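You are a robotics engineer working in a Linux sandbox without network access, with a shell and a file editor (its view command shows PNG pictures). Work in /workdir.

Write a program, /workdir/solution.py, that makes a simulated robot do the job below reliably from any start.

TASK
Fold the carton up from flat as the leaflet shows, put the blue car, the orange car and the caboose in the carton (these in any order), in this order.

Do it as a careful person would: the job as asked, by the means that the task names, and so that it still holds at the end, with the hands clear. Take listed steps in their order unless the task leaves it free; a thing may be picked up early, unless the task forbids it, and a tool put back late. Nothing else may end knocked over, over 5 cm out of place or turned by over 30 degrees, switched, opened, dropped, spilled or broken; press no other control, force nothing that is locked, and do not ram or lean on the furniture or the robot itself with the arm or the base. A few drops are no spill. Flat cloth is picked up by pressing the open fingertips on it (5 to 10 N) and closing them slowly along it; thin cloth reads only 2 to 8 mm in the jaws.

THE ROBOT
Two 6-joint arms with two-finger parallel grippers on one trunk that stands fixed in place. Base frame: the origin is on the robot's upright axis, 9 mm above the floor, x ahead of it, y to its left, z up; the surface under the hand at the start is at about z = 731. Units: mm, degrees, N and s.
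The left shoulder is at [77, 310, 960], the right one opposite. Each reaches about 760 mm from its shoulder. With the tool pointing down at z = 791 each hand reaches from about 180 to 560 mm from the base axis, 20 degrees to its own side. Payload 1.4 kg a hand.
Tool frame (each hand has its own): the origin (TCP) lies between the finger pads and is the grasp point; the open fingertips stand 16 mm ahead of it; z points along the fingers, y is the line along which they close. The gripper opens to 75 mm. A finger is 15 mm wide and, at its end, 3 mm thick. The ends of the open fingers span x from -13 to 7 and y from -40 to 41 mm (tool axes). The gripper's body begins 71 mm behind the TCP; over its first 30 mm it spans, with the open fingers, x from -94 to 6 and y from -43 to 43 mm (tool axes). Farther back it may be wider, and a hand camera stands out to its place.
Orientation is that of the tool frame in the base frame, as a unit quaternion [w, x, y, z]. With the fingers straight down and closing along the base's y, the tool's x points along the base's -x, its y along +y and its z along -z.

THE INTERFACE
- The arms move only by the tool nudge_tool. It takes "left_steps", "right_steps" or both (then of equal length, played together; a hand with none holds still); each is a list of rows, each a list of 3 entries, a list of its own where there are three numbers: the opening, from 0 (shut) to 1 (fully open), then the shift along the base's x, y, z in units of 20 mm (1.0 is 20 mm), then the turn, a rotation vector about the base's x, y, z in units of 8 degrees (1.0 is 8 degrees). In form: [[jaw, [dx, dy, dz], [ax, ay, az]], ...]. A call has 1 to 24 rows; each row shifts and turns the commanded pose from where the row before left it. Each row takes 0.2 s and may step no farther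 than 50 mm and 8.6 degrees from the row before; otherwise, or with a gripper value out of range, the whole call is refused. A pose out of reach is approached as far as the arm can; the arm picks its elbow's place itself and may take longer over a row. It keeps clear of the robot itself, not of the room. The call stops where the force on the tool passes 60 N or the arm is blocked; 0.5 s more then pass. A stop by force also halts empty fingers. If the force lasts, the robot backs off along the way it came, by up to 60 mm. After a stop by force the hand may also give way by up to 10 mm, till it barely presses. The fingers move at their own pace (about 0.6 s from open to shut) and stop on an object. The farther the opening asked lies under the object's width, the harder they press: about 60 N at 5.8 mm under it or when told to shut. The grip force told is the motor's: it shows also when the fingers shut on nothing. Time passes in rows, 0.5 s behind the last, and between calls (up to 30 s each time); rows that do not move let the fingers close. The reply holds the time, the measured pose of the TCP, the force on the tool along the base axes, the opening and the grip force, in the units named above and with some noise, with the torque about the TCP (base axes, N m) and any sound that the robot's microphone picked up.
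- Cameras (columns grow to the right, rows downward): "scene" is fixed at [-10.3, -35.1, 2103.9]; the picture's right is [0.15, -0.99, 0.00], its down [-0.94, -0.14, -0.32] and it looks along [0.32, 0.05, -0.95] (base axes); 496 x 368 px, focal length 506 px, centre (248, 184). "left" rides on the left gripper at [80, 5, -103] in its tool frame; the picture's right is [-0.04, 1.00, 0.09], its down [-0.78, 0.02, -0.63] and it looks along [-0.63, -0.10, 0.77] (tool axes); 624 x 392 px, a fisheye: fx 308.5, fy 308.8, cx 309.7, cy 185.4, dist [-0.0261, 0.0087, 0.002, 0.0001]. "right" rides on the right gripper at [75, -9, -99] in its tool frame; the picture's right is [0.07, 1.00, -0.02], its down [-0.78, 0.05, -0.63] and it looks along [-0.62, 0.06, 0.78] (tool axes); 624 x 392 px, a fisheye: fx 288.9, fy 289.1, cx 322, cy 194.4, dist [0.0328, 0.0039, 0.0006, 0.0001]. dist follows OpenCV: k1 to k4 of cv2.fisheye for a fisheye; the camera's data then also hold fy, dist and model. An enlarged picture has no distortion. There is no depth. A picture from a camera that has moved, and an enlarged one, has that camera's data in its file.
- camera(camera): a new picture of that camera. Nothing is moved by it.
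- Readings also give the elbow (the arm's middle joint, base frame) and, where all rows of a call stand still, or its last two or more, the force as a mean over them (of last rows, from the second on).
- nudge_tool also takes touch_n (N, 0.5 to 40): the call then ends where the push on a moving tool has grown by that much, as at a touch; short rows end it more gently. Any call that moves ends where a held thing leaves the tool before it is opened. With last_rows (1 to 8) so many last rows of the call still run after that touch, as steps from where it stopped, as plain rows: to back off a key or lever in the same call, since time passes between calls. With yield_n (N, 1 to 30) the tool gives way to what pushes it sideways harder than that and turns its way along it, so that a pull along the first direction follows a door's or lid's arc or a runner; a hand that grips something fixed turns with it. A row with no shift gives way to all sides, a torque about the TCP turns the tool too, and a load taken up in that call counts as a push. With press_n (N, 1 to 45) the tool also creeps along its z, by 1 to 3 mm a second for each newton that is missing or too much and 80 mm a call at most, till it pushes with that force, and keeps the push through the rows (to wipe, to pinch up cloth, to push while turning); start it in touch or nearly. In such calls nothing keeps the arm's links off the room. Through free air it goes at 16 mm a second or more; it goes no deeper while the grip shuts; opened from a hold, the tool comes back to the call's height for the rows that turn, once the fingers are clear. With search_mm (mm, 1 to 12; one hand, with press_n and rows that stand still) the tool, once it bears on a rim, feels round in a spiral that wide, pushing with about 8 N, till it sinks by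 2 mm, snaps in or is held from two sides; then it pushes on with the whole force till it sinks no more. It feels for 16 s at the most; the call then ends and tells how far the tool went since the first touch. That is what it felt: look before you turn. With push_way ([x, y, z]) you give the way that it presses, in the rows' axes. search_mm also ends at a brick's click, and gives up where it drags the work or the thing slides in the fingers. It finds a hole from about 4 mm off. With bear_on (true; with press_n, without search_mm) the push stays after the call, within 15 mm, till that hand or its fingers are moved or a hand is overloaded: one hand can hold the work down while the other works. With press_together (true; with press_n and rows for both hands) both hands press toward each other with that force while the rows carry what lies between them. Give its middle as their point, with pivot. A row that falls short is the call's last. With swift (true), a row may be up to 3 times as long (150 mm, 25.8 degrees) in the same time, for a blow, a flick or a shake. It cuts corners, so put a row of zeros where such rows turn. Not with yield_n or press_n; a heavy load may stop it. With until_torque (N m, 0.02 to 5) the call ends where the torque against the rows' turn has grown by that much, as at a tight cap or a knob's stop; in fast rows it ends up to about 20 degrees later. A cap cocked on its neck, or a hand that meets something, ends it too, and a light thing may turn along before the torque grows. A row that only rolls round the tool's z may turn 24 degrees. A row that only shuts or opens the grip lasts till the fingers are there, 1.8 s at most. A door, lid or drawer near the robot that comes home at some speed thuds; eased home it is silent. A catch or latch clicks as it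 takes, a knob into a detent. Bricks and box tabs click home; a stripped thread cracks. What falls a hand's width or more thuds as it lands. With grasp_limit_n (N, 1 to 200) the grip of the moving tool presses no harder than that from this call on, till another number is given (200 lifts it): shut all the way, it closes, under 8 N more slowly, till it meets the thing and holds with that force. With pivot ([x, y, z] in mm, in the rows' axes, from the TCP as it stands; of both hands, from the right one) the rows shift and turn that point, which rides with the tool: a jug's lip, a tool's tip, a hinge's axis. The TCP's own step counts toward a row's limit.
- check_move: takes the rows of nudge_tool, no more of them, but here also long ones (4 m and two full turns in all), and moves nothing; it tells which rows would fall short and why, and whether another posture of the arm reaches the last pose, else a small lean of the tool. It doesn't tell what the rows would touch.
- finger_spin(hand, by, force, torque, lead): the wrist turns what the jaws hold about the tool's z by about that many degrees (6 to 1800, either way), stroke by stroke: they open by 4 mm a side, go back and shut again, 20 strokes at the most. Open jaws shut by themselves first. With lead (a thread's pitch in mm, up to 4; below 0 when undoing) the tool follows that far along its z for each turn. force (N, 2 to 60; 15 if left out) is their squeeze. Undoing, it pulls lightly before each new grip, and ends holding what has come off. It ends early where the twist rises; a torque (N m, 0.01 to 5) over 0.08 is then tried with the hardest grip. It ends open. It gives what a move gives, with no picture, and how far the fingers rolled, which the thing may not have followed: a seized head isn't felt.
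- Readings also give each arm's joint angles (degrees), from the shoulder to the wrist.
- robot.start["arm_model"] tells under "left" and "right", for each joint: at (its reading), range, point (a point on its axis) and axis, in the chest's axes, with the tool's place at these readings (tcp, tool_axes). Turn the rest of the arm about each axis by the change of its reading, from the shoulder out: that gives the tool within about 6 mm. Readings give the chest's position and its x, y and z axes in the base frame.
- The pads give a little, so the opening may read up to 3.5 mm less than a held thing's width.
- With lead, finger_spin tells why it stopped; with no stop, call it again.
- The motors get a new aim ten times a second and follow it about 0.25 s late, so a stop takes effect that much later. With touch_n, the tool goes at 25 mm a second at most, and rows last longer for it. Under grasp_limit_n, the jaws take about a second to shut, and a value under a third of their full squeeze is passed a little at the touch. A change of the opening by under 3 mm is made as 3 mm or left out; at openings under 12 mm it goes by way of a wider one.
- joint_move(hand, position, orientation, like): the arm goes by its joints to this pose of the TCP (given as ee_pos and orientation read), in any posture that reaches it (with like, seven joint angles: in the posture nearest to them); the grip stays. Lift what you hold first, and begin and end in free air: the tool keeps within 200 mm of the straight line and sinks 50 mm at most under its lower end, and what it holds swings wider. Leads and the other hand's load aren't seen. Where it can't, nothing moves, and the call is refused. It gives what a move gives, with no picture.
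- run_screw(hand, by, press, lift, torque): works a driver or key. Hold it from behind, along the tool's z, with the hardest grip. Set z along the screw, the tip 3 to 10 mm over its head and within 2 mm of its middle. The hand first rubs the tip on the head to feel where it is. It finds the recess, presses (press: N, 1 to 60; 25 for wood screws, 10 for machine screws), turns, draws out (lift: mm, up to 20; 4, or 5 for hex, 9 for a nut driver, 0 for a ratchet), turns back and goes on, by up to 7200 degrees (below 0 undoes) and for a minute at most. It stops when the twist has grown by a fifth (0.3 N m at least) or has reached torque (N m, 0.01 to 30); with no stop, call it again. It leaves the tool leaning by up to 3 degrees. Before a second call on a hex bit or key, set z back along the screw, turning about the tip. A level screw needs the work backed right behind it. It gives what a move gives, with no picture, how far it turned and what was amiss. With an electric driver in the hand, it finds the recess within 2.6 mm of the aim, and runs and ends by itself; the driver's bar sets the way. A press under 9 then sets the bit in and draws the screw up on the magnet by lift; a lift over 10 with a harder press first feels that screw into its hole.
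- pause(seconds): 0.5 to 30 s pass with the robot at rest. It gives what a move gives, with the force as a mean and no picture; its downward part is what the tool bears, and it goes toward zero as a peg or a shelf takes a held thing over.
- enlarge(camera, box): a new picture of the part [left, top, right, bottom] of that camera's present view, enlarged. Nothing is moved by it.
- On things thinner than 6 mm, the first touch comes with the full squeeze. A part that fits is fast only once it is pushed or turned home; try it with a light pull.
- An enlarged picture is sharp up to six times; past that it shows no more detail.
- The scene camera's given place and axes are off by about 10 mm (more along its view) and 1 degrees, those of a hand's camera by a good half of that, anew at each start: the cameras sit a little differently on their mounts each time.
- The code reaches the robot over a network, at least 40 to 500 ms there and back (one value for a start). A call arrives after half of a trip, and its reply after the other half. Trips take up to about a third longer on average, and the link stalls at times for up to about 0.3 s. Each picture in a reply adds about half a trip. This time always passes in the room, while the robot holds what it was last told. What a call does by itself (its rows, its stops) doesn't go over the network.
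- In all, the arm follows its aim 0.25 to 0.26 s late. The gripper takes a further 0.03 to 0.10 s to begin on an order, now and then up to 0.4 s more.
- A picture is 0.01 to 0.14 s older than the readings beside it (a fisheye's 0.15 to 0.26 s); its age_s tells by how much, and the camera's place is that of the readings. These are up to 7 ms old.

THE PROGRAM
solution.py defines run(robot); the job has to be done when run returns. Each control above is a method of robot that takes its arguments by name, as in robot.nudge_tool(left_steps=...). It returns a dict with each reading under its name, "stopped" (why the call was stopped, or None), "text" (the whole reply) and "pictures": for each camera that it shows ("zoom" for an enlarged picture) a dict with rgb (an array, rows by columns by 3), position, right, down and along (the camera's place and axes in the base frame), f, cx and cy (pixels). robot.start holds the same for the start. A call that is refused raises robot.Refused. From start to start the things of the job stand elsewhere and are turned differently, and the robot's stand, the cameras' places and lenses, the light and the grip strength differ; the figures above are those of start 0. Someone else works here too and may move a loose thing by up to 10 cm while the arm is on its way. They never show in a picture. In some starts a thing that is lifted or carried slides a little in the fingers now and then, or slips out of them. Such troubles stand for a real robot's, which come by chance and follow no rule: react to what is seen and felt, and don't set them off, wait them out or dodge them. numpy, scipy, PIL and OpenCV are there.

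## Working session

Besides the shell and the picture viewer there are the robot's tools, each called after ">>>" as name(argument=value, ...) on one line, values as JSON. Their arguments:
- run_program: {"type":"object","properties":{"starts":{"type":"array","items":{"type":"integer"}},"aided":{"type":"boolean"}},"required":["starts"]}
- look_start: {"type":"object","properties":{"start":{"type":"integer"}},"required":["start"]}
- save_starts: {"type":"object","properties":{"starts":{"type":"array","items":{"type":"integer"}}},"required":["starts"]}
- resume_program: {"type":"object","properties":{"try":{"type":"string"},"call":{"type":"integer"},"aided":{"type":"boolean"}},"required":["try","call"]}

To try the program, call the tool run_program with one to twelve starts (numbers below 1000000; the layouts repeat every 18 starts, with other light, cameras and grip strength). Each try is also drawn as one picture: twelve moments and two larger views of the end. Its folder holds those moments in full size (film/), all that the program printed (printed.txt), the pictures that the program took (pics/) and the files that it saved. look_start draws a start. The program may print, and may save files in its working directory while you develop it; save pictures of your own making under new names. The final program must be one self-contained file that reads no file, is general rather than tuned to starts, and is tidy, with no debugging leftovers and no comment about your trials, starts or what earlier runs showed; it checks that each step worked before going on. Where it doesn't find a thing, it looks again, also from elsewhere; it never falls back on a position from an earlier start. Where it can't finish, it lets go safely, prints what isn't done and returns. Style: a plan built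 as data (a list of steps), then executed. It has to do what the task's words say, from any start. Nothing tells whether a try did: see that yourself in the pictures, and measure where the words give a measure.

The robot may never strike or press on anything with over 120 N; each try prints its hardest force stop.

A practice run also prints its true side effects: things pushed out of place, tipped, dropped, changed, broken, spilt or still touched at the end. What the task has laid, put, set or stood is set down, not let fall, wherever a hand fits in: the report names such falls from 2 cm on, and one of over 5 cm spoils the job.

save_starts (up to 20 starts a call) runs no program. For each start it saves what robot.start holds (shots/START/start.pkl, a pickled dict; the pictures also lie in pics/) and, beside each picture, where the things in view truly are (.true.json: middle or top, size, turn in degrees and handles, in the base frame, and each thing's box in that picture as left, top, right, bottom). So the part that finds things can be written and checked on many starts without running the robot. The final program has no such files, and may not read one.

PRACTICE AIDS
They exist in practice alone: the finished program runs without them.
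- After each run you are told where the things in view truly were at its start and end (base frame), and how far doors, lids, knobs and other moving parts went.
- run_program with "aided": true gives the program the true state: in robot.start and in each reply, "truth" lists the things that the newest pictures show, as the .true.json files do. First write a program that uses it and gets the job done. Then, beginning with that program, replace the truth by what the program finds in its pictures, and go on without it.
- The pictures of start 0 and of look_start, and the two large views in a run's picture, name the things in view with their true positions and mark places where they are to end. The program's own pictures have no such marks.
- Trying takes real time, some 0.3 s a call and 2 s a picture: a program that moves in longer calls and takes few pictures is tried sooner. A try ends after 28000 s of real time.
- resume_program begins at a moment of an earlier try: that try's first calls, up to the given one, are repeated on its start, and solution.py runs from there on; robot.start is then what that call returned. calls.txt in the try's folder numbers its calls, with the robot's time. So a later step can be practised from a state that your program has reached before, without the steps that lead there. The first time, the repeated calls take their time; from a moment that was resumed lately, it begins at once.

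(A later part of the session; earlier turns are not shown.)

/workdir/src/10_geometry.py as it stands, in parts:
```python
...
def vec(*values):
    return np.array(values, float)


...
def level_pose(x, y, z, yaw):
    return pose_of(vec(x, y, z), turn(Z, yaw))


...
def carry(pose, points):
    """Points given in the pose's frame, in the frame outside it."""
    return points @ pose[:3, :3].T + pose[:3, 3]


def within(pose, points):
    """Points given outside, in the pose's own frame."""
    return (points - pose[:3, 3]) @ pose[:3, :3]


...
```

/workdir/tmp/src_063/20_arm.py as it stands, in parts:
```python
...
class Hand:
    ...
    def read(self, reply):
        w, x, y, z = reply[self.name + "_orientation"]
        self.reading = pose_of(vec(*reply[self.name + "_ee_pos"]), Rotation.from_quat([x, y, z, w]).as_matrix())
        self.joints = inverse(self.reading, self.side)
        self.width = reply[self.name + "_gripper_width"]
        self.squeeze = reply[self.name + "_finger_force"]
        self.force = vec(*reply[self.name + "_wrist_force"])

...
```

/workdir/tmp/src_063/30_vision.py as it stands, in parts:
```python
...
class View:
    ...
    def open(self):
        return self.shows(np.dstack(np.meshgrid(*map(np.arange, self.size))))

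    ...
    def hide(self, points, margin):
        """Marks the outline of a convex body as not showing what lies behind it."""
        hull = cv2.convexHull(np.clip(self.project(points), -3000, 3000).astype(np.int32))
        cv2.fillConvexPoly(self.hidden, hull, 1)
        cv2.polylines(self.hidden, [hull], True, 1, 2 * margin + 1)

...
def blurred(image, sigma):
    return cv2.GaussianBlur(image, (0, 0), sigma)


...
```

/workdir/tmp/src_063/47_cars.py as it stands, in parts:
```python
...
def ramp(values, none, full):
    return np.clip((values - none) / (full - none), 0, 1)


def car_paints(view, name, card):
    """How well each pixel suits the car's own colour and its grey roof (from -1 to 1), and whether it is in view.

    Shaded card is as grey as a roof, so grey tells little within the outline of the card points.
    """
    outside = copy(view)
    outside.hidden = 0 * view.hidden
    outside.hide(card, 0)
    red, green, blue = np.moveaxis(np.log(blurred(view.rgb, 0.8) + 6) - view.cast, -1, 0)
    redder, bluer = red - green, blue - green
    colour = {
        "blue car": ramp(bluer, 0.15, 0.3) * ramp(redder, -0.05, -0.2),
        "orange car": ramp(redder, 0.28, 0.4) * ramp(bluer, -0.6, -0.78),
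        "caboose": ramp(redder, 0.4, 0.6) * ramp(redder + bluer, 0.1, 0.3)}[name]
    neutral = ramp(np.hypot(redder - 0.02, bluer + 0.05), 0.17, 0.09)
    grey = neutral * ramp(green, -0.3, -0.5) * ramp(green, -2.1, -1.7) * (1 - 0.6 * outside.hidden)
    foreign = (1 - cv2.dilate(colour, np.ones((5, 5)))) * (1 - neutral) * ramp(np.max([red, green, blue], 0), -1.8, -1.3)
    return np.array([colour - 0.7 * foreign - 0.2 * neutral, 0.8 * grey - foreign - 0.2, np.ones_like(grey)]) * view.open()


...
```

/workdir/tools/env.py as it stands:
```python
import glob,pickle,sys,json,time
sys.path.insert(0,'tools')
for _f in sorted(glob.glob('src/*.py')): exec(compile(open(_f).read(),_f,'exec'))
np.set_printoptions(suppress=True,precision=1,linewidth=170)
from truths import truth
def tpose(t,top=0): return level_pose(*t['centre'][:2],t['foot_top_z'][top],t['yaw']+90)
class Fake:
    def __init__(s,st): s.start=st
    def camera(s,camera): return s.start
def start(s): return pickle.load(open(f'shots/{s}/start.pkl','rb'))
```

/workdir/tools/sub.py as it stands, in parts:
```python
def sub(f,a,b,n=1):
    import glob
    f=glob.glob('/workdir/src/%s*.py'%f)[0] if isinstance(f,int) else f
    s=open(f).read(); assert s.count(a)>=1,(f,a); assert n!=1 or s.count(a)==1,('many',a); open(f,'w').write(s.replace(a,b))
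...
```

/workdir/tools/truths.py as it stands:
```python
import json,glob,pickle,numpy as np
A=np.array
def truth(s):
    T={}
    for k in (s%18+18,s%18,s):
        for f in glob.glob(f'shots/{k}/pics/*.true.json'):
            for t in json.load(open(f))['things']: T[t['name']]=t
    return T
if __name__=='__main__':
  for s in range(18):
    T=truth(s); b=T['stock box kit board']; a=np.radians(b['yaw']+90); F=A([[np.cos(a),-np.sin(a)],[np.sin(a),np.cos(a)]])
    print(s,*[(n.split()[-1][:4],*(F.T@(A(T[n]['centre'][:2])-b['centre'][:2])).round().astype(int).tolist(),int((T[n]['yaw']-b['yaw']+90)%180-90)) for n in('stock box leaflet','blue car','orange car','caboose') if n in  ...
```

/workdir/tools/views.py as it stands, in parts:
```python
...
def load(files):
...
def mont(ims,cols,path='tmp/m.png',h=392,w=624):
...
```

```bash
cd /workdir && cat src/50_space.py src/60_eyes.py; cat dev/t1.py; cat tmp/h.py; cat tmp/k.py
```

```text
# ---------------------------------------------------------------- room to move

BEAM = vec(-200, -440, 0), vec(165, 440, 861)
TRUNK = vec(-200, -190, 0), vec(70, 190, 2000)
FINGER_COUNT = 2 * len(FINGER_BALLS)
HAND_COUNT = FINGER_COUNT + len(HAND_BALLS)
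HEADROOM = 65.0


class Space:
    """What is known of the things on the table, and how much room they leave the arms."""

    def __init__(self, carton, board):
        self.carton, self.board = carton, board
        self.folds = {panel: 0.0 for panel in WALLS + EARS + OUTERS + INNERS}
        self.cars = {}
        self.random, self.restlessness = np.random.default_rng(0), 0.0

    def without(self, names):
        """The same space with these cars left out."""
        rest = copy(self)
        rest.cars = {name: car for name, car in self.cars.items() if name not in names}
        return rest

    def packed(self):
        """The names of the cars that lie within the carton's walls."""
        return [name for name, car in self.cars.items() if (np.abs(within(self.carton, car.pose[:3, 3])[:2]) < INSIDE).all()]

    def move_carton(self, pose):
        """The carton now lies at this pose, and what is in it has gone along."""
        change = pose @ np.linalg.inv(self.carton)
        self.cars.update({name: self.cars[name]._replace(pose=change @ self.cars[name].pose) for name in self.packed()})
        self.carton = pose

    def standing(self, without=()):
        """Points on the rims of the panels that have left the mat."""
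        points = rim_points([panel for panel in self.folds if panel not in without], self.folds)
        return carry(self.carton, points[points[:, 2] > 20])

    def margins(self, hand, ways, card=()):
        """The mm left before a joint's end, the robot's body, the room, each car and the card, at each waypoint."""
        jaws = [w.jaw for w in ways]
        gaps = []
        for posture in hand.postures(ways)[1:]:
            centres, radii = arm_balls(posture, jaws, hand.side)
            gaps.append(np.degrees(np.minimum(posture - JOINT_LOW, JOINT_HIGH - posture)) * (3, 3, 1, 3, 3, 3))
            gaps += [box_distance(centres, *box) - radii for box in (BEAM, TRUNK)]
        for side in (1, -1):
            gaps.append((norm(centres - SHOULDER * (1, side, 1)) - radii - 75)[:, :HAND_COUNT + 2])
        gaps = [gap - hand.wariness for gap in gaps]
        x, y, z = np.moveaxis(within(self.board, centres), -1, 0)
        leaflet = np.maximum(np.maximum((178 - x) * cos(30) + z * sin(30), z - 285), np.abs(y) - 270)
        gaps += [leaflet - radii, 545 - np.abs(y) - radii, (z - radii - 5)[:, FINGER_COUNT:]]
        for car in self.cars.values():
            gaps.append(box_distance(within(car.pose, centres), -car.size / 2, car.size / 2) - radii)
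        if len(card):
            nearest = cdist(centres[:, :HAND_COUNT].reshape(-1, 3), card).min(1)
            gaps.append(nearest.reshape(len(ways), -1) - radii[:HAND_COUNT])
        return np.array([gap.min(1) for gap in gaps])

    def rank(self, options, card=(), enough=15.0):
        """The options that have room, best first: their cost grows as the room gets tight."""
        ranked = []
        for hand in {option.hand for option in options}:
            own = [option for option in options if option.hand is hand]
            margins = self.margins(hand, [w for option in own for w in option.ways], card).min(0)
            least = np.minimum.reduceat(margins, np.cumsum([0] + [len(option.ways) for option in own[:-1]]))
            extras = 40 * np.maximum(0, 1 - least / enough)**2 + self.random.uniform(0, self.restlessness, len(own))
            ranked += [option._replace(cost=option.cost + extra) for option, extra, room in zip(own, extras, least) if room > 0]
        return sorted(ranked, key=lambda option: option.cost)

    def raised(self, hand, low):
        """Waypoints at travelling height over the given one, drawn aside as far as the reach needs; best first."""
        top = max([self.board[2, 3] + 60, *self.standing()[:, 2]])
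        rise = max(0.0, top + HEADROOM + 30 * bool(hand.load) - low.pose[2, 3])
        inward = unit((SHOULDER * (1, hand.side, 1) - low.pose[:3, 3]) * (1, 1, 0))
        options = []
        for pull, away, tip in product((0, 20, -20, 45, -45, 80, 120), (0, 50), (0, 10, 20, 35)):
            shift = rise * Z + pull * inward + away * hand.side * Y
            pose = nudged(low.pose, np.r_[shift, tip * np.cross(Z, inward)])
            options.append(Option(abs(pull) / 2 + away / 6 + tip, hand, [Way(pose, low.jaw)]))
        return [option.ways[0] for option in self.rank(options)]


# One way of doing a thing: what speaks against it, who does it, its waypoints, and what else was chosen.
Option = namedtuple("Option", "cost hand ways choice", defaults=[None])


def cost_of(option):
    return option.cost


def best(options):
    if not options:
        raise NoRoom("the hands have no room for it")
    return min(options, key=cost_of)


def swept(hand, ways):
    """Balls that fill the arm at these waypoints, where it is commanded to be and where it is."""
    centres, radii = arm_balls(np.vstack(hand.postures(ways)[1:]), [w.jaw for w in ways] * 2, hand.side)
    return centres.reshape(2, -1, 3), np.tile(radii + hand.wariness / 2, len(ways))


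def ball_gaps(first, second):
    """The room to spare between each ball of one arm and the other arm."""
    return np.min([(cdist(a, b) - second[1]).min(1) for a, b in zip(first[0], second[0])], 0) - first[1] - 12


def gap_between(first, second):
    return ball_gaps(first, second).min()


def joint_path(hand, first, last):
    """Waypoints along the straight line between two postures."""
    ends = hand.solve([first, last])[0]
    count = int(np.degrees(np.abs(ends[1] - ends[0]).max()) / 12) + 2
    return [Way(hand.true_pose(joints), last.jaw) for joints in np.linspace(*ends, count)[1:-1]] + [last]


def line_path(first, last):
    count = int(norm(last.pose[:3, 3] - first.pose[:3, 3]) / 35) + 2
    return [Way(pose, last.jaw) for pose in poses_between(first.pose, last.pose, count)[1:]]


class Mover:
    """Takes the hands from place to place through free air."""

    def __init__(self, rig, space):
        self.rig, self.space = rig, space

    def route(self, hand, goal, other=None):
        """A free way to the goal, past the other hand if that is to stay; None if there is none."""
        space, ends = self.space, [hand.here, goal]
        card, balls = space.standing(), other and swept(other, [other.here])
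        tightest = np.minimum(2, space.margins(hand, ends).min(1) - 2)
        closest = other and min(0, gap_between(swept(hand, ends), balls) - 2)

        def free(path, high):
            if (space.margins(hand, path).min(1) < tightest).any() or len(card) and space.margins(hand, high, card)[-1].min() < -3:
                return False
            return not other or gap_between(swept(hand, path), balls) > closest and self.rig.allows(hand, path)

        direct = line_path(hand.here, goal)
        short = len(direct) < 3 and norm(change_between(hand.pose, goal.pose)[3:]) < 45
        if (short or hand.load) and free(direct, direct):
            return direct
        detours = [[]] + [[Way(pose_of(vec(x, hand.side * y, 960), downward()), goal.jaw)]
                          for y, x in product((120, 220, 320), (360, 300))]
        starts, stops = (space.raised(hand, end) or [end] for end in ends)
        for stride, detour in product((1, 7), detours):
            for start, stop in product(starts[::stride][:2], stops[::stride][:2]):
                corners = [start, *detour, stop]
                across = [w for pair in zip(corners, corners[1:]) for w in joint_path(hand, *pair)]
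                path = line_path(hand.here, start) + across + line_path(stop, goal)
                if free(path, across):
                    return path
        return None

    def withdraw(self, hand, balls=None):
        """Takes the hand back to its own side, clear of the given balls; tells whether there was a way."""
        rests = [Option(abs(y - 340) / 10 + abs(x - 290) / 10, hand, [Way(pose_of(vec(x, hand.side * y, 950), downward()), hand.jaw)])
                 for x, y in product((230, 290, 340), range(180, 501, 40))]
        clear = [rest for rest in self.space.rank(rests) if balls is None or gap_between(swept(hand, rest.ways), balls) > 10]
        for rest in clear[::3]:
            if path := self.route(hand, rest.ways[0], self.rig.other(hand)):
                self.rig.move(hand, *path)
                return True
        return False

    def travel(self, hand, ways, other_stays=False):
        """Goes to the first waypoint, with the other hand clear of the way there and of those that follow."""
        other = self.rig.other(hand)
        for _ in range(4):
            clear = other_stays or gap_between(swept(hand, ways), swept(other, [other.here])) > 5
            if clear and (path := self.route(hand, ways[0], other)):
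                return self.rig.move(hand, *path)
            needed = swept(hand, ways + (self.route(hand, ways[0]) or []))
            if not (not other_stays and self.withdraw(other, needed) or self.withdraw(hand)):
                break
        raise Trouble("no free way for the %s hand" % hand.name)

    def back_off(self):
        """Both hands stop pressing, let go and rise clear of the work."""
        low = [hand for hand in self.rig.hands if hand.pose[2, 3] < self.space.board[2, 3] + 110]
        for rise, opening in ((5, 0), (0, 16), (80, 0)):
            for hand in low:
                jaw = min(hand.width + opening, FULL_JAW) if opening else hand.jaw
                with suppress(Trouble):
                    self.rig.move(hand, *[shifted(hand.here, rise * Z)._replace(jaw=jaw)] * 2, step=15)

# ---------------------------------------------------------------- looking

TABLE_MIDDLE = level_pose(400, 50, 750, 0)
FINGERTIPS = vec((6.8, 39.8, 15.7), (6.8, -39.8, 15.7))
# A camera's pose in the frame of the flat blank, as fitted to one of its pictures.
Sighting = namedtuple("Sighting", "view pose covariance")


def sight_blank(view, guess, span, yaws):
    """The sighting of the flat blank in a picture, in a list that is empty if it doesn't show."""
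    image = 0.4 * (blurred(view.paleness(), 0.7) - greenness(view))
    carton, _ = match_outline([view], [image], guess, blank_shape(), span, yaws, 5)
    reaches = (4, 3, 2) if view.bulge is None else (14, 10, 6, 3, 2)
    pose, covariance, share = fit_camera(view, BLANK_RIMS.point, BLANK_RIMS.tangent, np.linalg.inv(carton) @ view.pose, reaches)
    return [Sighting(view, pose, covariance)] if share > (0.5 if view.bulge is None else 0.75) else []


class Eyes:
    """Finds the things, and learns from the flat blank how far each arm's readings are off."""

    def __init__(self, rig, space, mover):
        self.rig, self.space, self.mover = rig, space, mover
        self.lenses = {hand: rig.hand_view(hand) for hand in rig.hands}
        self.folds_seen = dict(space.folds)
        self.in_doubt = False

    def viewpoints(self, hand, targets, distances=(220, 340), aside=-np.inf):
        """Poses, at least so far to the hand's own side, from which its camera sees much of the target points."""
        lens, options = self.lenses[hand], []
        for _ in range(500 if aside < 0 else 2500):
            yaw, ahead, left, distance, right, up = self.space.random.uniform(
                (-100, -25, -25, distances[0], -0.6, -0.1), (100, 35, 25, distances[1], 0.6, 0.5))
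            pose = pose_of(np.zeros(3), downward(yaw, ahead, left))
            pose[:3, 3] = targets.mean(0) - carry(pose @ lens.mount, distance * unit(vec(right, -up, 1)))
            camera = pose @ lens.mount
            if pose[2, 3] < self.space.board[2, 3] + 70 or hand.side * (pose[1, 3] - targets[:, 1].mean()) < aside:
                continue
            lines = np.linspace(targets, camera[:3, 3], 8)
            free = (box_distance(lines, *BEAM) > -10).all(0)
            share = (lens.shows(lens.project(targets, camera)) & free).mean()
            steepness = unit(camera[:3, 3] - targets.mean(0))[2]
            options.append(Option(100 * (1 - share) + 60 * (1 - steepness), hand, [Way(pose, FULL_JAW)], share))
        ranked = self.space.rank(options, self.space.standing(), enough=50)
        if not ranked:
            raise Trouble("the %s hand has no place to look from" % hand.name)
        return ranked

    def go_to_best(self, options, extra_costs):
        """Takes a hand to the best of these viewpoints to which there is a way."""
        for k in np.argsort(extra_costs + list(map(cost_of, options)))[:4]:
            with suppress(Trouble):
                return self.mover.travel(options[k].hand, options[k].ways)

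    def go_apart(self, options, taken, axes):
        """Goes to a viewpoint that is near at hand but, along the axes, far from those taken; gives the camera's place."""
        hand, poses = options[0].hand, np.array([option.ways[0].pose for option in options])
        mount = self.lenses[hand].mount
        apart = sum(np.minimum(norm(((poses @ mount)[:, :3, 3] - other) @ axes), 130) for other in taken)
        self.go_to_best(options, 8 * norm(inverse(poses, hand.side) - hand.joints) - apart / 7)
        return (hand.pose @ mount)[:3, 3]

    def steady_view(self, hand):
        self.rig.move(hand, *[hand.goal] * 3)
        return self.rig.hand_view(hand)

    def look_round(self, hand, targets, distances, shunned=(), axes=np.eye(3)):
        """Two pictures of the target points, from places that lie apart along the axes."""
        options, taken, views = self.viewpoints(hand, targets, distances)[:120], list(shunned), []
        for _ in range(2):
            taken.append(self.go_apart(options, taken, axes))
            views.append(self.steady_view(hand))
        return views

    def find_board(self, views):
        plain = carry(self.space.carton, np.array(list(product(range(-100, 101, 20), range(-140, 141, 20), [CARD]))))
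        for view in views:
            view.take_white(plain)
        mat, images = vec((1, 1), (-1, 1), (-1, -1), (1, -1)) * (BOARD_HALF - 5), list(map(greenness, views))
        rough, _ = match_outline(views, images, self.space.carton, mat, 110, np.arange(-30, 31, 1.5), 5)
        self.space.board, _ = match_outline(views, images, rough, mat, 30, np.arange(-2, 2.1, 0.4), 2.5)

    def calibrate(self, sightings):
        """Fits the blank's place and both arms' errors to the sightings of each hand."""
        tips = {}
        for hand, own in sightings.items():
            if len(own) > 1:
                views = [sighting.view for sighting in own]
                tips[hand] = find_fingertips(views, views[0].project(FINGERTIPS, views[0].mount))

        def misses(values):
            to_blank, result = np.linalg.inv(level_pose(*values[:4])), []
            for hand, errors in zip(self.rig.hands, np.split(values[4:], 2)):
                result.append((errors - Hand.USUAL_ERRORS) / Hand.ERROR_SPREAD)
                for view, pose, covariance in sightings[hand]:
                    spread = np.linalg.cholesky(covariance + np.diag([0.6] * 3 + [0.15] * 3)**2)
                    result.append(np.linalg.solve(spread, change_between(pose, to_blank @ hand.camera_pose(view, errors))))
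                if tips.get(hand) is not None:
                    seen = view.project(FINGERTIPS, nudged(view.mount, errors[Hand.MOUNT]))
                    result.append(2 * (seen - tips[hand]).ravel())
            return np.concatenate(result)

        place = np.r_[self.space.carton[:3, 3], yaw_of(self.space.carton)]
        values = least_squares(misses, np.r_[place, self.rig.left.errors, self.rig.right.errors]).x
        self.space.carton = level_pose(*values[:4])
        self.rig.left.errors, self.rig.right.errors = np.split(values[4:], 2)

    def gather_sightings(self, hand, count, span, yaws):
        """Looks at the flat blank in postures as unlike each other as can be."""
        options = self.viewpoints(hand, carry(self.space.carton, BLANK_RIMS.point[::5]))[:60]
        postures = hand.solve([option.ways[0] for option in options])[0]
        visited, found = [hand.joints], []
        while len(found) < count and len(visited) < 9:
            self.go_to_best(options, -60 * cdist(postures, visited, w=(3, 3, 3, 2, 2, 0.5)).min(1))
            visited.append(hand.joints)
            found += sight_blank(self.steady_view(hand), self.space.carton, span, yaws)
        return found

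    def take_stock(self, sightings, overhead):
        """Sets the blank's and the board's place, the arms' errors and the cameras' colour casts."""
        self.calibrate(sightings)
        every = sum(sightings.values(), overhead)
        for sighting in every:
            sighting.view.pose = self.space.carton @ sighting.pose
        if every:
            self.find_board([sighting.view for sighting in every])
        for hand, own in sightings.items():
            hand.cast = np.median([sighting.view.cast for sighting in own] or [PLAIN_CAST], 0)

    def survey(self):
        """Finds the flat blank, the board and the cars."""
        space, anywhere, nearby = self.space, (230, range(-48, 49, 3)), (130, range(-21, 22, 3))
        overhead = sight_blank(self.rig.scene_view(), TABLE_MIDDLE, *anywhere)
        for view, pose, _ in overhead:
            seen = view.told @ np.linalg.inv(pose)
            space.carton = level_pose(*seen[:2, 3], TABLE_MIDDLE[2, 3], yaw_of(seen))
        sightings = {hand: sight_blank(view, TABLE_MIDDLE, *anywhere) for hand, view in self.lenses.items()}
        self.take_stock(sightings, overhead)
        for search in (nearby, anywhere):
            for hand, own in sightings.items():
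                if len(own) < 4:
                    own += self.gather_sightings(hand, 6 - len(own), *search)
            self.take_stock(sightings, overhead)
            if min(map(len, sightings.values())) >= 4:
                return self.find_cars(list(MODELS))
        raise Trouble("the flat carton can't be made out")

    def find_cars(self, names):
        """Searches both ends of the board, and then its middle and the table round it, till the cars are found."""
        space, views = self.space, []
        for name in names:
            space.cars.pop(name, None)
        for xs, ys in (((-140, 170), (240, 470)), ((-160, 170), (0, 240)), ((-220, 0), (150, 520)), ((0, 240), (150, 520))):
            for hand in self.rig.hands:
                if missing := [name for name in names if name not in space.cars]:
                    area = vec(*product(np.linspace(*xs, 6), hand.side * np.linspace(*ys, 5), [25]))
                    views += self.look_round(hand, carry(space.board, area), (270, 380))
                    space.cars.update({name: car for name in missing if (car := CarSearch(name, views, space).find())})

    def locate_car(self, name):
        """Measures a car from close by; if it isn't where it was last seen, searches for it first."""
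        space = self.space
        for search in (name not in space.cars, True):
            if search:
                self.find_cars([name])
            if car := space.cars.get(name):
                hand = self.rig.left if car.pose[1, 3] > 0 else self.rig.right
                views = self.look_round(hand, footprint(car), (200, 280), [car.pose[:3, 3]], car.pose[:3, 1:2])
                if car := CarSearch(name, views, space).find():
                    space.cars[name] = car
                    return car
        raise Trouble("the %s can't be found" % name)

    def apparent_car(self, hand, name):
        """Where a car lies for the hand that hovers over it."""
        car = CarSearch(name, [self.steady_view(hand)], self.space).follow(self.space.cars[name])
        if not car or norm(car.pose[:3, 3] - self.space.cars[name].pose[:3, 3]) > 11:
            raise Trouble("the %s isn't where it was" % name)
        return car

    def step_back(self):
        """Each hand goes to its own side of the carton; gives what their cameras then see."""
        space, taken = self.space, []
        targets = carry(space.carton, rim_points(space.folds, space.folds)[::4])
        for hand in self.rig.hands:
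            taken.append(self.go_apart(self.viewpoints(hand, targets, (250, 350), 120)[:120], taken, space.carton[:3, :1]))
        return [self.rig.hand_view(self.rig.left), self.steady_view(self.rig.right)]

    def inspect(self):
        """Finds where the carton lies and how far each crease is folded; gives the pictures that show it."""
        space, views, shade = self.space, [], 0.1 * bool(self.space.packed())
        for enough in (0.82 - shade, 0.7 - shade, 0.55):
            views = views[-2:] + self.step_back()
            matches = []
            for wide, folds in product((False, True), (space.folds, self.folds_seen)):
                matches.append(Match([past_cars(view, space.cars.values()) for view in views], space.carton, folds))
                matches[-1].measure(wide)
                match = max(matches, key=Match.evidence)
                if match.share() + shade > (0.89 if len(matches) == 1 else 0.75):
                    break
            DBG4(match, len(matches))
            if match.share() > enough:
                space.move_carton(match.carton)
                space.folds, self.folds_seen = match.folds, dict(match.folds)
                for view, picture in zip(views, match.pictures):
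                    view.pose = picture.view.pose
                return views
        raise Trouble("the carton can't be made out")

    def look_over(self):
        """Measures the carton, and looks for any car that the same pictures miss at its place."""
        space, views = self.space, self.inspect()
        for name, car in list(space.cars.items()):
            seen, inside = CarSearch(name, views, space).follow(car), name in space.packed()
            if not seen:
                with suppress(Trouble):
                    seen = self.locate_car(name)
            if inside:
                space.cars[name] = seen or car

    def apparent_carton(self, hand, held):
        """Where the carton lies for this hand, now that it is close: that takes out the errors of this posture."""
        match = Match([past_cars(self.steady_view(hand), self.space.cars.values())], self.space.carton, self.space.folds)
        match.refine((12, 8, 4, 2), 2)
        DBG2(match, hand)
        self.in_doubt = match.share() < 0.5 and not held and not self.in_doubt
        if self.in_doubt:
            raise Trouble("the carton isn't where it was")
        if match.share() < 0.65:
            return self.space.carton
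        return hand.pose @ np.linalg.inv(nudged(hand.pose, match.slips[0])) @ match.carton


def run(robot):
    job=boot(robot,globals().get("STATE"))
    try:
        if "STATE" in globals(): job.eyes.look_over()
        job.execute()
    except Trouble as e: print("CAN'T",e)
    job.finish(); print('END',G['spy'].n,G['spy'].t)
exec(open('tools/views.py').read())
def DBG3(cs,s,d,*a): L.append('%.2f/%d'%(s/d,d))
def err(c,tp,t): return 'NONE' if c is None else '[%s y%d r%d L%+d]'%(I(within(tp,c.pose[:3,3])),(yaw_of(c.pose)-yaw_of(tp)+90)%180-90,c.roll,c.size[0]-t['size'][0])
run=sys.argv[1]
for g in sys.argv[2:]:
    rig,space,views,true,tf,d=load(['runs/%s/view_%03d.pkl'%(run,int(n)) for n in g.split(',')]); t0=time.time(); T=d['T']; out=[]
    space.cars={n:Car(d['shift']@level_pose(*T[n]['centre'],T[n]['yaw']),vec(*T[n]['size']),90*(T[n]['tilt']>45)) for n in MODELS if n in T}; space.carton=true
    if d['tag']=='look' and len({v.hand for v in views})>1:
        m=Match([past_cars(v,space.cars.values()) for v in views],true,tf); m.measure(False); out.append('sh%.2f %s'%(m.share(),I([m.folds[k]-tf[k] for k in tf])))
        for v,p in zip(views,m.pictures): v.pose=true@np.linalg.inv(m.carton)@p.view.pose
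    for n,c in space.cars.items():
        cs=CarSearch(n,views,space); L=[]; f=cs.follow(c); k=cs.find()
        if L or k: out.append('%s%s F%s%s %s'%(n[:2],'*'*(n in space.packed()),L,err(f,c.pose,T[n]),err(k,c.pose,T[n])))
    print(g,' | '.join(out),'%.0fs'%(time.time()-t0),flush=True)
exec(open('tools/views.py').read())
ims=[]
for run,n in (('063_start13',60),('063_start13',92),('063_start0',494)):
    rig,space,views,true,tf,d=load(['runs/%s/view_%03d.pkl'%(run,n)]); v=views[0]; T=d['T']['orange car']
    P=d['shift']@level_pose(*T['centre'],T['yaw']); u=v.project(P[:3,3]).astype(int); a,b=max(0,u[0]-104),max(0,u[1]-65)
    ims.append(v.rgb[b:b+130,a:a+208])
    pts,nr,g=car_skin(MODELS['orange car']); pts=carry(P,pts); ok=(((v.pose[:3,3]-pts)*(nr@P[:3,:3].T)).sum(1)>30)
    L=(np.log(blurred(v.rgb,0.8)+6)-v.cast)[v.cells(pts)]
    for k in (0,1):
        q=L[ok&(g==k)]; print(run,n,k,len(q),*[np.percentile(x,(20,50,80)).round(2).tolist() for x in (q[:,0]-q[:,1],q[:,2]-q[:,1],q[:,1])],np.exp(v.cast).round())
mont(ims,3,h=260,w=416)
```

```bash
cd /workdir && cat tools/views.py dev/dbg.py; ls runs | tail -30; ls runs/063_start13 | head -80 | tr '\n' ' '
```

```text
# rebuilds rig/space/views from saved view_N.pkl
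exec(open('tools/env.py').read())
def tfolds(T):
    g=lambda n:T.get('carton '+n,{}).get('now',0); S={1:'left ',-1:'right '}; F={-1:'front ',1:'back '}
    f={p:g(F[p.x]+'wall') for p in WALLS}; f.update({p:g(S[p.y]+F[p.x]+'ear') for p in EARS}); f.update({p:g(S[p.y]+'outer wall') for p in OUTERS})
    f.update({p:g(S[p.y]+'wall top')+g(S[p.y]+'inner wall') for p in INNERS}); return f
_st=start(0)
def load(files):
    ds=[pickle.load(open(f,'rb')) for f in files]; d=ds[-1]
    class R:
        start=_st
        def camera(s,camera): return {'pictures':{camera:s.pic}}
        def enlarge(s,**k): return {'pictures':{'zoom':s.pic}}
    r=R(); rig=Rig(r); rig.scene_correction=d.get('scene',np.eye(4)); views=[]
    for e in ds:
        if e['cam']=='scene' and len(ds)==3: continue
        for h,(err,reading,w,j) in zip(rig.hands,e['hands']):
            h.errors,h.reading,h.width,h.jaw=err.copy(),reading,w,j; h.joints=inverse(reading,h.side)
        for h,c,l in zip(rig.hands,e.get('casts',()),e.get('loads',())): h.cast=c; h.load=l and Car(*l)
        r.pic=e['pic']; views.append(rig.scene_view() if e['cam']=='scene' else rig.hand_view(rig.left if e['cam']=='left' else rig.right))
    space=Space(d['carton'],d['board']); space.folds={Panel(*k):v for k,v in d['folds'].items()}
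    true=d['shift']@tpose(d['T']['carton']); true[2,3]=space.carton[2,3]
    space.cars={k:Car(*v) for k,v in d.get('cars',{}).items()}
    if 'casts' not in d:
        for v in views: v.take_white(carry(true,vec(*product(range(-70,71,10),range(-90,91,10),[CARD]))))
    return rig,space,views,true,tfolds(d['T']),d
def groups(run):
    fs=sorted(glob.glob(run+'/view_*.pkl')); out=[]; cur=[]
    for f in fs:
        d=pickle.load(open(f,'rb'))
        if d.get('tag')=='look':
            cur.append(f)
            if d['cam']==('scene' if run.split('/')[1]<'061' else 'right'): out.append(cur); cur=[]
        elif d['cam']!='scene' and d['pic'].get('model')=='fisheye': out.append([f])
    return out
def mont(ims,cols,path='tmp/m.png',h=392,w=624):
    o=[]
    for im in ims:
        im=np.clip(im,0,255).astype(np.uint8)
        if im.ndim==2: im=np.dstack([im]*3)
        k=min(h/im.shape[0],w/im.shape[1]); im=cv2.resize(im,None,fx=k,fy=k,interpolation=cv2.INTER_AREA) if k!=1 else im
        c=np.zeros((h,w,3),np.uint8); c[:im.shape[0],:im.shape[1]]=im[:h,:w]; o.append(c)
    o+=[o[0]*0]*(-len(o)%cols)
    cv2.imwrite(path,np.vstack([np.hstack(o[i:i+cols]) for i in range(0,len(o),cols)])[...,::-1])
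def draw(m):
    out=[]
    for p in m.pictures:
        im=np.ascontiguousarray(p.view.rgb*(1-.4*p.view.hidden[...,None])).astype(np.uint8); poses=m.folds
        rims,pts,n=p.expected(m.carton,poses); f=p.nearness(carry(m.carton,pts),n,2)
        for u,q in zip(p.view.project(carry(m.carton,pts)),f):
            if np.isfinite(q): cv2.circle(im,tuple(np.round(u*16).astype(int).tolist()),20,(0,80,255) if q>.5 else (255,0,0),-1,cv2.LINE_AA,4)
        out.append(im)
    return out
def I(v): return ' '.join('%d'%round(x) for x in v)
import pickle,time,zlib
np.set_printoptions(suppress=True,precision=1,linewidth=200)
class Spy:
    def __init__(s,r): s.r=r; s.start=r.start; s.Refused=r.Refused; s.T={}; s.n=0; s.note(r.start); s.seen=set(); s.pics=[]; s.t=0
    def note(s,r):
        for t in r.get('truth',[]): s.T[t['name']]=t
        s.t=r.get('time_s',0) or getattr(s,'t',0)
    def __getattr__(s,k):
        def f(**kw):
            r=getattr(s.r,k)(**kw); s.note(r); s.n+=1
            if k=='nudge_tool':
                for l in r['text'].split('\n'):
                    if not l.startswith(('time_s','stops so far','left_','right_','chest','left joints allow','right joints allow','hardest')): print('  !',s.n,l[:170])
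            if k in('camera','enlarge') and 'space' in G:
                rig,space=G['rig'],G['space']
                pickle.dump(dict(n=s.n,cam=kw['camera'],pic=list(r['pictures'].values())[0],T=s.T,shift=G['shift'],hands=[(h.errors,h.reading,h.width,h.jaw) for h in rig.hands],casts=[h.cast for h in rig.hands],cars={k:tuple(v) for k,v in space.cars.items()},loads=[h.load and tuple(h.load) for h in rig.hands],
                    carton=space.carton,board=space.board,folds={tuple(k):v for k,v in space.folds.items()},tag=G.get('tag')),open('view_%03d.pkl'%s.n,'wb'))
            return r
        return f
G={}
def tpose(t,top=0): return level_pose(*t['centre'][:2],t['foot_top_z'][top],t['yaw']+90)
def tfolds(T=None):
    T=T or G['spy'].T; g=lambda n:T.get('carton '+n,{}).get('now',0); S={1:'left ',-1:'right '}; F={-1:'front ',1:'back '}
    f={p:g(F[p.x]+'wall') for p in WALLS}; f.update({p:g(S[p.y]+F[p.x]+'ear') for p in EARS}); f.update({p:g(S[p.y]+'outer wall') for p in OUTERS})
    f.update({p:g(S[p.y]+'wall top')+g(S[p.y]+'inner wall') for p in INNERS}); return f
def angles():
    T=G['spy'].T; c=T.get('carton')
    now={''.join(w[0] for w in n.split()[1:]):round(t['now']) for n,t in sorted(T.items()) if n.startswith('carton') and 'now' in t}
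    if c: now['c']=(*map(int,c['centre']),int(c['yaw']))
    ang=' '.join('%s=%s'%(k,v) for k,v in now.items() if v!=G.get('now',{}).get(k,0)); G['now']=now
    return ang
_P=print
def print(*a): open('log.txt','a').write(' '.join(map(str,a))+'\n')
def DBG(tag,hand,frame,inner,goal=None):
    R=frame[:3,:3].T@hand.pose[:3,:3]
    p=within(frame,carry(hand.pose,pad(R,hand.width,inner)))
    if goal is not None: p=frame[:3,:3].T@(hand.pose[:3,3]-goal.pose[:3,3])
    if 'hook' in G and tag[0]=='w': G['hook']()
    print(G['spy'].n,tag,hand.name[0],p,'w%.0f g%.0f'%(hand.width,hand.squeeze),'F',(frame[:3,:3].T@hand.force).round().astype(int),'H%.0f'%G['rig'].other(hand).force[2],angles())
def SPLIT(w,n=0): k=G.get('split',99) if not n or G.get('split',99)==99 else n; return [(a,min(len(w),a+k)) for a in range(0,len(w),k)]
def zoom(rig,P,mm=150):
    v=G['scene']; u=v.project(P); h=mm*v.focal[0]/norm(P-v.pose[:3,3])
    rig.robot.enlarge(camera='scene',box=[max(0,u[0]-h*1.35),max(0,u[1]-h),min(496,u[0]+h*1.35),min(368,u[1]+h)])
def tcars(space):
    T=G['spy'].T; d=G['shift']
    for n in('blue car','orange car','caboose'):
        if n in T: space.cars[n]=Car(d@level_pose(*T[n]['centre'],T[n]['yaw']),vec(*T[n]['size']))
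def tcarton(space):
    p=G['shift']@tpose(G['spy'].T['carton']); p[2,3]=space.carton[2,3]; space.carton=p
def save(job):
    rig,space=job.rig,job.space
    pickle.dump(dict(n=G['spy'].n,T=G['spy'].T,hands=[(h.errors,h.command,h.jaw) for h in rig.hands],casts=[h.cast for h in rig.hands],cars={k:tuple(v) for k,v in space.cars.items()},
      deeds={tuple(k):[d.__name__ for d in v] for k,v in job.folder.deeds.items()},clicked=[tuple(p) for p in job.folder.clicked],set_down=job.packer.set_down,carton=space.carton,board=space.board,folds={tuple(k):v for k,v in space.folds.items()},shift=G['shift']),open('state_%d.pkl'%G['spy'].n,'wb'))
def carerr(n,c,rel=None):
    t=G['spy'].T.get(n)
    if not t or 'shift' not in G: return n[:2]+'?'
    tp=G['shift']@level_pose(*t['centre'],t['yaw'])
    if rel is not None: tp=rel@tp
    return '%s[%s y%d r%d L%+d]'%(n[:2],I(within(tp,c.pose[:3,3])),(yaw_of(c.pose)-yaw_of(tp)+90)%180-90,c.roll,c.size[0]-t['size'][0])
def boot(robot,state=None):
    G['spy']=spy=Spy(robot); job=Job(spy); rig,space,eyes=job.rig,job.space,job.eyes; G['t0']=time.time(); G['job']=job
    lo,lc,fc=eyes.look_over,eyes.locate_car,eyes.find_cars
    def look():
        G['tag']='look'; lo(); G['tag']=None; save(job); tf=tfolds(); t=ttrue(); angles()
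        print(spy.n,'t%.0f r%.0f c%.0f'%(spy.t,time.time()-G['t0'],time.process_time()),'LOOK',I(tf.values()),'err',I([space.folds[k]-tf[k] for k in tf]),'|',I(change_between(t,space.carton)[[0,1,5]]),
          *['%s(%s t%d)%s'%(n[:2],I(within(tpose(spy.T['carton']),vec(*spy.T[n]['centre']))),spy.T[n]['tilt'],carerr(n,space.cars[n],space.carton@np.linalg.inv(t))[2:]) for n in space.packed()])
    def locate(n):
        tag=G.get('tag'); G['tag']='car'; lc(n); G['tag']=tag; print(spy.n,'located',carerr(n,space.cars[n]))
    def find(ns):
        if 'shift' not in G:
            d=change_between(tpose(spy.T['carton']),space.carton); G['shift']=space.carton@np.linalg.inv(tpose(spy.T['carton'])); G['rig'],G['space']=rig,space
            print('carton',d,'board',change_between(tpose(spy.T['stock box kit board'],1),space.board)-d)
        tag=G.get('tag'); G['tag']='cars'; fc(ns); G['tag']=tag; print(spy.n,'found',*[carerr(n,c) for n,c in space.cars.items()])
    eyes.look_over,eyes.locate_car,eyes.find_cars=look,locate,find
    if state:
        s=pickle.loads(state); spy.T={**s['T'],**spy.T}; spy.n+=s['n']; space.carton,space.board,G['shift']=s['carton'],s['board'],s['shift']; space.folds={Panel(*k):v for k,v in s['folds'].items()}
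        eyes.folds_seen=dict(space.folds); G['rig'],G['space']=rig,space
        for h,v in zip(rig.hands,s['hands']): h.errors,h.command,h.jaw=v; h.goal=h.here
        if 'casts' in s:
            for h,c in zip(rig.hands,s['casts']): h.cast=c
            space.cars={k:Car(*v) for k,v in s['cars'].items()}; job.folder.clicked={Panel(*p) for p in s['clicked']}; job.packer.set_down=s['set_down']
            job.folder.deeds={p:[getattr(job.folder,d) for d in s.get('deeds',{}).get(tuple(p),['press_home']*(p in job.folder.clicked))] for p in INNERS}
        else:
            tcars(space); job.folder.clicked={p for p in INNERS if space.folds[p]>ROLLED}
            for h in rig.hands:
                v=eyes.lenses[h]; v.pose=h.camera_pose(v); v.take_white(carry(space.carton,vec(*product(range(-50,51,10),range(-70,71,10),[CARD])))); h.cast=v.cast
    else:
        eyes.survey(); save(job)
    return job
def I(v): return ' '.join('%d'%round(x) for x in v)
def ttrue():
    p=G['shift']@tpose(G['spy'].T['carton']); p[2,3]=G['space'].carton[2,3]; return p
def DBG2(m,hand):
    tip=hand.pose[:3,3]; print(G['spy'].n,'hover %s sh%.2f'%(hand.name[0],m.share()),within(m.carton,tip+m.slips[0][:3])-within(G['space'].carton,tip),m.slips[0][3:])
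def DBG3(cs,score,due,new,old):
    n=[k for k,m in MODELS.items() if m is cs.model][0]
    if G.get('tag')!='look' or score<.35*due: print(G['spy'].n,'follow',carerr(n,new),'%.2f of %.0f'%(score/due,due),I(within(old.pose,new.pose[:3,3])))
def DBG4(m,k):
    if k>1 or m.share()<.85: print(G['spy'].n,'match %d sh%.2f'%(k,m.share()))
def DBG5(job,part,efforts):
    print('==',part if isinstance(part,str) else ' '.join(map(str,part)),'%.0f'%efforts[part],'sb%d'%job.setbacks[part])
    if sum(job.setbacks.values())>G.get('most',4): raise Trouble('dev stop')
    G['split']=G.get('splits',{}).get(getattr(part,'kind',0),99)
049_start0
050_start0
051_start0
052_start0
053_start0
054_start0
055_start0
056_start10
056_start15
056_start8
057_start10
057_start2
057_start8
058_start2
058_start8
059_start2
060_start2
061_start8
062_start8
063_start0
063_start10
063_start13
064_start13
065_start13
066_start13
067_start13
068_start13
069_start13
070_start13
071_start13
calls.txt film film.png log.txt pics printed.txt solution.py state_112.pkl state_129.pkl state_147.pkl state_171.pkl state_188.pkl state_208.pkl state_228.pkl state_251.pkl state_276.pkl state_299.pkl state_325.pkl state_349.pkl state_376.pkl state_393.pkl state_419.pkl state_464.pkl state_513.pkl state_568.pkl state_625.pkl state_673.pkl view_052.pkl view_056.pkl view_060.pkl view_064.pkl view_068.pkl view_072.pkl view_076.pkl view_080.pkl view_084.pkl view_088.pkl view_092.pkl view_096.pkl view_100.pkl view_104.pkl view_108.pkl view_112.pkl view_116.pkl view_127.pkl view_129.pkl view_133.pkl view_145.pkl view_147.pkl view_151.pkl view_160.pkl view_169.pkl view_171.pkl view_177.pkl view_186.pkl view_188.pkl view_194.pkl view_206.pkl view_208.pkl view_214.pkl view_226.pkl view_228.pkl view_232.pkl view_239.pkl view_249.pkl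 view_251.pkl view_255.pkl view_263.pkl view_274.pkl view_276.pkl view_280.pkl view_287.pkl view_297.pkl view_299.pkl view_303.pkl view_311.pkl view_323.pkl view_325.pkl view_329.pkl view_337.pkl 
```

```bash
cd /workdir && cat tools/env.py && cat > tmp/k.py <<'EOF'
exec(open('tools/views.py').read())
ims=[]
for run in ('063_start13','063_start0','063_start10','062_start8'):
    im=np.zeros((260,300,3),np.float32)
    for f in sorted(glob.glob('runs/%s/view_*.pkl'%run))[::2]:
        rig,space,views,true,tf,d=load([f]); v=views[0]
        if v.hand is None: continue
        L=(np.log(blurred(v.rgb,0.8)+6)-v.cast); rb=np.dstack([L[...,0]-L[...,1],L[...,2]-L[...,1]])
        masks=[]
        for n in ('caboose','orange car'):
            T=d['T'].get(n); m=copy(v); m.hidden=0*v.hidden
            if T:
                P=d['shift']@level_pose(*T['centre'],T['yaw']); c=carry(P,vec(*product((-.5,.5),repeat=3))*T['size'])
                if (within(v.pose,c)[:,2]>10).all(): m.hide(c,14)
            masks.append(m.hidden>0)
        if any(d['loads']): continue
        masks.append(~masks[0]&~masks[1])
        for k,m in enumerate(masks):
            q=rb[m&v.open()]
            im[...,k]+=np.histogram2d(-q[:,1],q[:,0],(260,300),((-.5,2.1),(-.2,2.8)))[0]
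    im=np.log1p(im)/6*255
    for x in np.arange(0,2.8,.5): im[::4,int((x+.2)*100)]=200
    for y in np.arange(0,2.1,.5): im[int((y+.5)*100),::4]=200
    ims.append(cv2.resize(im[:,:220],None,fx=1.5,fy=1.5))
mont(ims,4,h=390,w=330)
EOF
OMP_NUM_THREADS=1 python3 tmp/k.py
```

```text
import glob,pickle,sys,json,time
sys.path.insert(0,'tools')
for _f in sorted(glob.glob('src/*.py')): exec(compile(open(_f).read(),_f,'exec'))
np.set_printoptions(suppress=True,precision=1,linewidth=170)
from truths import truth
def tpose(t,top=0): return level_pose(*t['centre'][:2],t['foot_top_z'][top],t['yaw']+90)
class Fake:
    def __init__(s,st): s.start=st
    def camera(s,camera): return s.start
def start(s): return pickle.load(open(f'shots/{s}/start.pkl','rb'))
```

View /workdir/tmp/m.png

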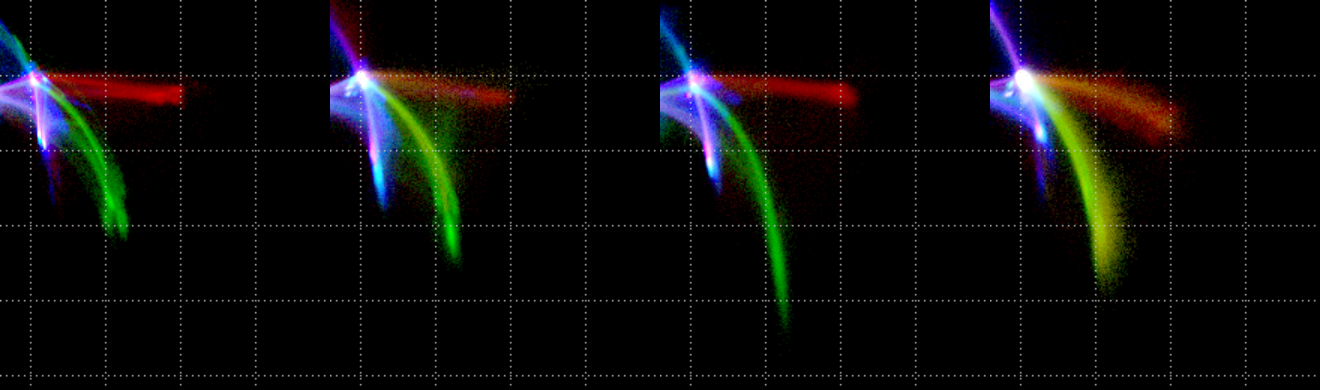

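```bash
cd /workdir && cat tools/sub.py && python3 - <<'EOF'
exec(open('tools/sub.py').read())
sub(47,'ramp(redder, 0.28, 0.4) * ramp(bluer, -0.6, -0.78)','ramp(redder, 0.27, 0.38) * ramp(bluer + redder / 2, -0.04, -0.16)')
EOF
export OMP_NUM_THREADS=1; (python3 tmp/h.py 063_start13 52,56 60,64 92,96 127,129 169,171 > tmp/o1 &  python3 tmp/h.py 063_start0 464,468 492,494 > tmp/o2; wait); cat tmp/o1 tmp/o2; grep -n "found\|located\|LOOK" runs/063_start10/log.txt | cut -c1-110 | tail -12;  grep -n "found\|located" runs/063_start0/log.txt | cut -c1-140
```

```text
def sub(f,a,b,n=1):
    import glob
    f=glob.glob('/workdir/src/%s*.py'%f)[0] if isinstance(f,int) else f
    s=open(f).read(); assert s.count(a)>=1,(f,a); assert n!=1 or s.count(a)==1,('many',a); open(f,'w').write(s.replace(a,b))
def cut(f,a,b,new):
    import glob
    f=glob.glob('/workdir/src/%s*.py'%f)[0] if isinstance(f,int) else f
    s=open(f).read(); i=s.index(a); j=s.index(b,i+1) if b else len(s); open(f,'w').write(s[:i]+new+s[j:])
52,56 ca F['0.37/259'][1 1 -1 y0 r0 L+0] NONE 1s
60,64 bl F['0.43/174'][0 -6 -1 y0 r0 L+0] [1 -6 -1 y0 r0 L+0] | or F['0.67/377'][1 -5 -1 y0 r0 L+0] [1 -6 -1 y0 r0 L+0] 3s
92,96 bl F['0.38/218'][-1 -1 -1 y0 r0 L+0] [1 -1 -1 y0 r0 L+0] | or F['0.56/238'][0 -3 -1 y0 r0 L+0] [-1 -3 -1 y0 r0 L+0] | ca F['0.52/71'][3 5 -6 y-1 r0 L+0] [-2 -3 -3 y0 r0 L-10] 3s
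127,129 sh0.98 1 0 0 0 -3 1 -1 0 1 2 | bl F[][0 0 0 y0 r0 L+0] [-3 -3 -1 y2 r0 L+0] | ca F['0.57/93'][3 11 -6 y1 r0 L+0] [1 13 -7 y0 r0 L-8] 5s
169,171 sh0.97 0 0 0 0 0 1 0 0 1 1 | bl F['0.61/70'][-3 -2 -1 y0 r0 L+0] [-1 -2 -1 y0 r0 L+0] | or F[][0 0 0 y0 r0 L+0] [1 -3 -1 y0 r0 L+0] | ca F['0.56/255'][2 0 -1 y0 r0 L+0] [0 0 -2 y0 r0 L-5] 7s
464,468 or F['0.65/416'][0 -2 -2 y-1 r0 L+0] [0 -1 -2 y-2 r0 L+0] 1s
492,494 sh0.88 0 0 0 0 0 0 0 0 0 0 | bl* F['0.45/262'][1 0 -1 y0 r0 L+0] [-1 0 -1 y0 r0 L+0] | or* F['0.40/305'][1 0 -1 y0 r0 L+0] [0 0 -1 y1 r0 L+0] | ca F['0.50/137'][-3 5 -6 y0 r0 L+0] [-4 6 -6 y-1 r0 L+0] 5s
76:565 t731 r839 c160 LOOK 59 58 81 78 79 81 0 0 0 0 err 1 -1 0 0 0 0 0 1 0 1 | -2 0 1
87:595 t793 r939 c173 LOOK 75 59 81 79 78 81 0 34 32 0 err 1 -1 0 0 0 0 0 2 -1 -1 | -1 -1 0
93:612 t836 r974 c181 LOOK 75 59 81 78 78 81 0 32 32 0 err 0 0 0 0 0 0 0 0 2 1 | -3 0 0
102:638 t894 r1064 c190 LOOK 75 59 81 78 79 81 32 32 32 46 err 0 -1 0 0 0 0 3 -1 3 -3 | -2 0 1
121:678 t982 r1202 c216 LOOK 87 88 90 90 81 83 30 90 179 46 err 0 -7 0 0 0 1 2 0 0 0 | -5 3 0
137:709 t1059 r1308 c224 LOOK 89 89 90 90 90 90 90 90 179 179 err 0 0 0 0 0 0 0 0 0 0 | -1 1 0
139:717 located bl[0 -4 -1 y0 r0 L+0]
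148:743 t1119 r1359 c232 LOOK 89 89 90 90 90 90 90 90 179 179 err 0 0 0 0 0 0 0 0 0 0 | -1 1 0 bl(-52 13 27 t0
150:751 located ca[4 2 -2 y0 r0 L-4]
159:777 t1176 r1407 c239 LOOK 89 89 90 90 90 90 90 90 179 179 err 0 0 0 0 0 0 0 0 0 0 | -2 2 0 bl(-52 13 27 t0
161:785 located or[5 -3 -1 y0 r0 L+0]
172:810 t1230 r1456 c245 LOOK 89 89 90 90 90 90 90 90 179 179 err 0 0 0 0 0 0 0 0 0 0 | -1 0 -1 bl(-53 13 27 t
2:64 found ca[-4 -1 -6 y0 r0 L-3] bl[-1 4 -1 y0 r0 L+0] or[-2 -4 -2 y0 r0 L+0]
129:433 located bl[-3 0 -1 y0 r0 L+0]
139:468 located or[-1 -3 -2 y-2 r0 L+0]
148:568 found ca[-4 -1 -6 y0 r0 L-3] bl[-3 0 -1 y0 r0 L+0]
151:576 located ca[-2 -1 -6 y0 r0 L-2]
161:675 found bl[-1 -3 -1 y0 r0 L+0] ca[0 0 -2 y0 r0 L-2]
```

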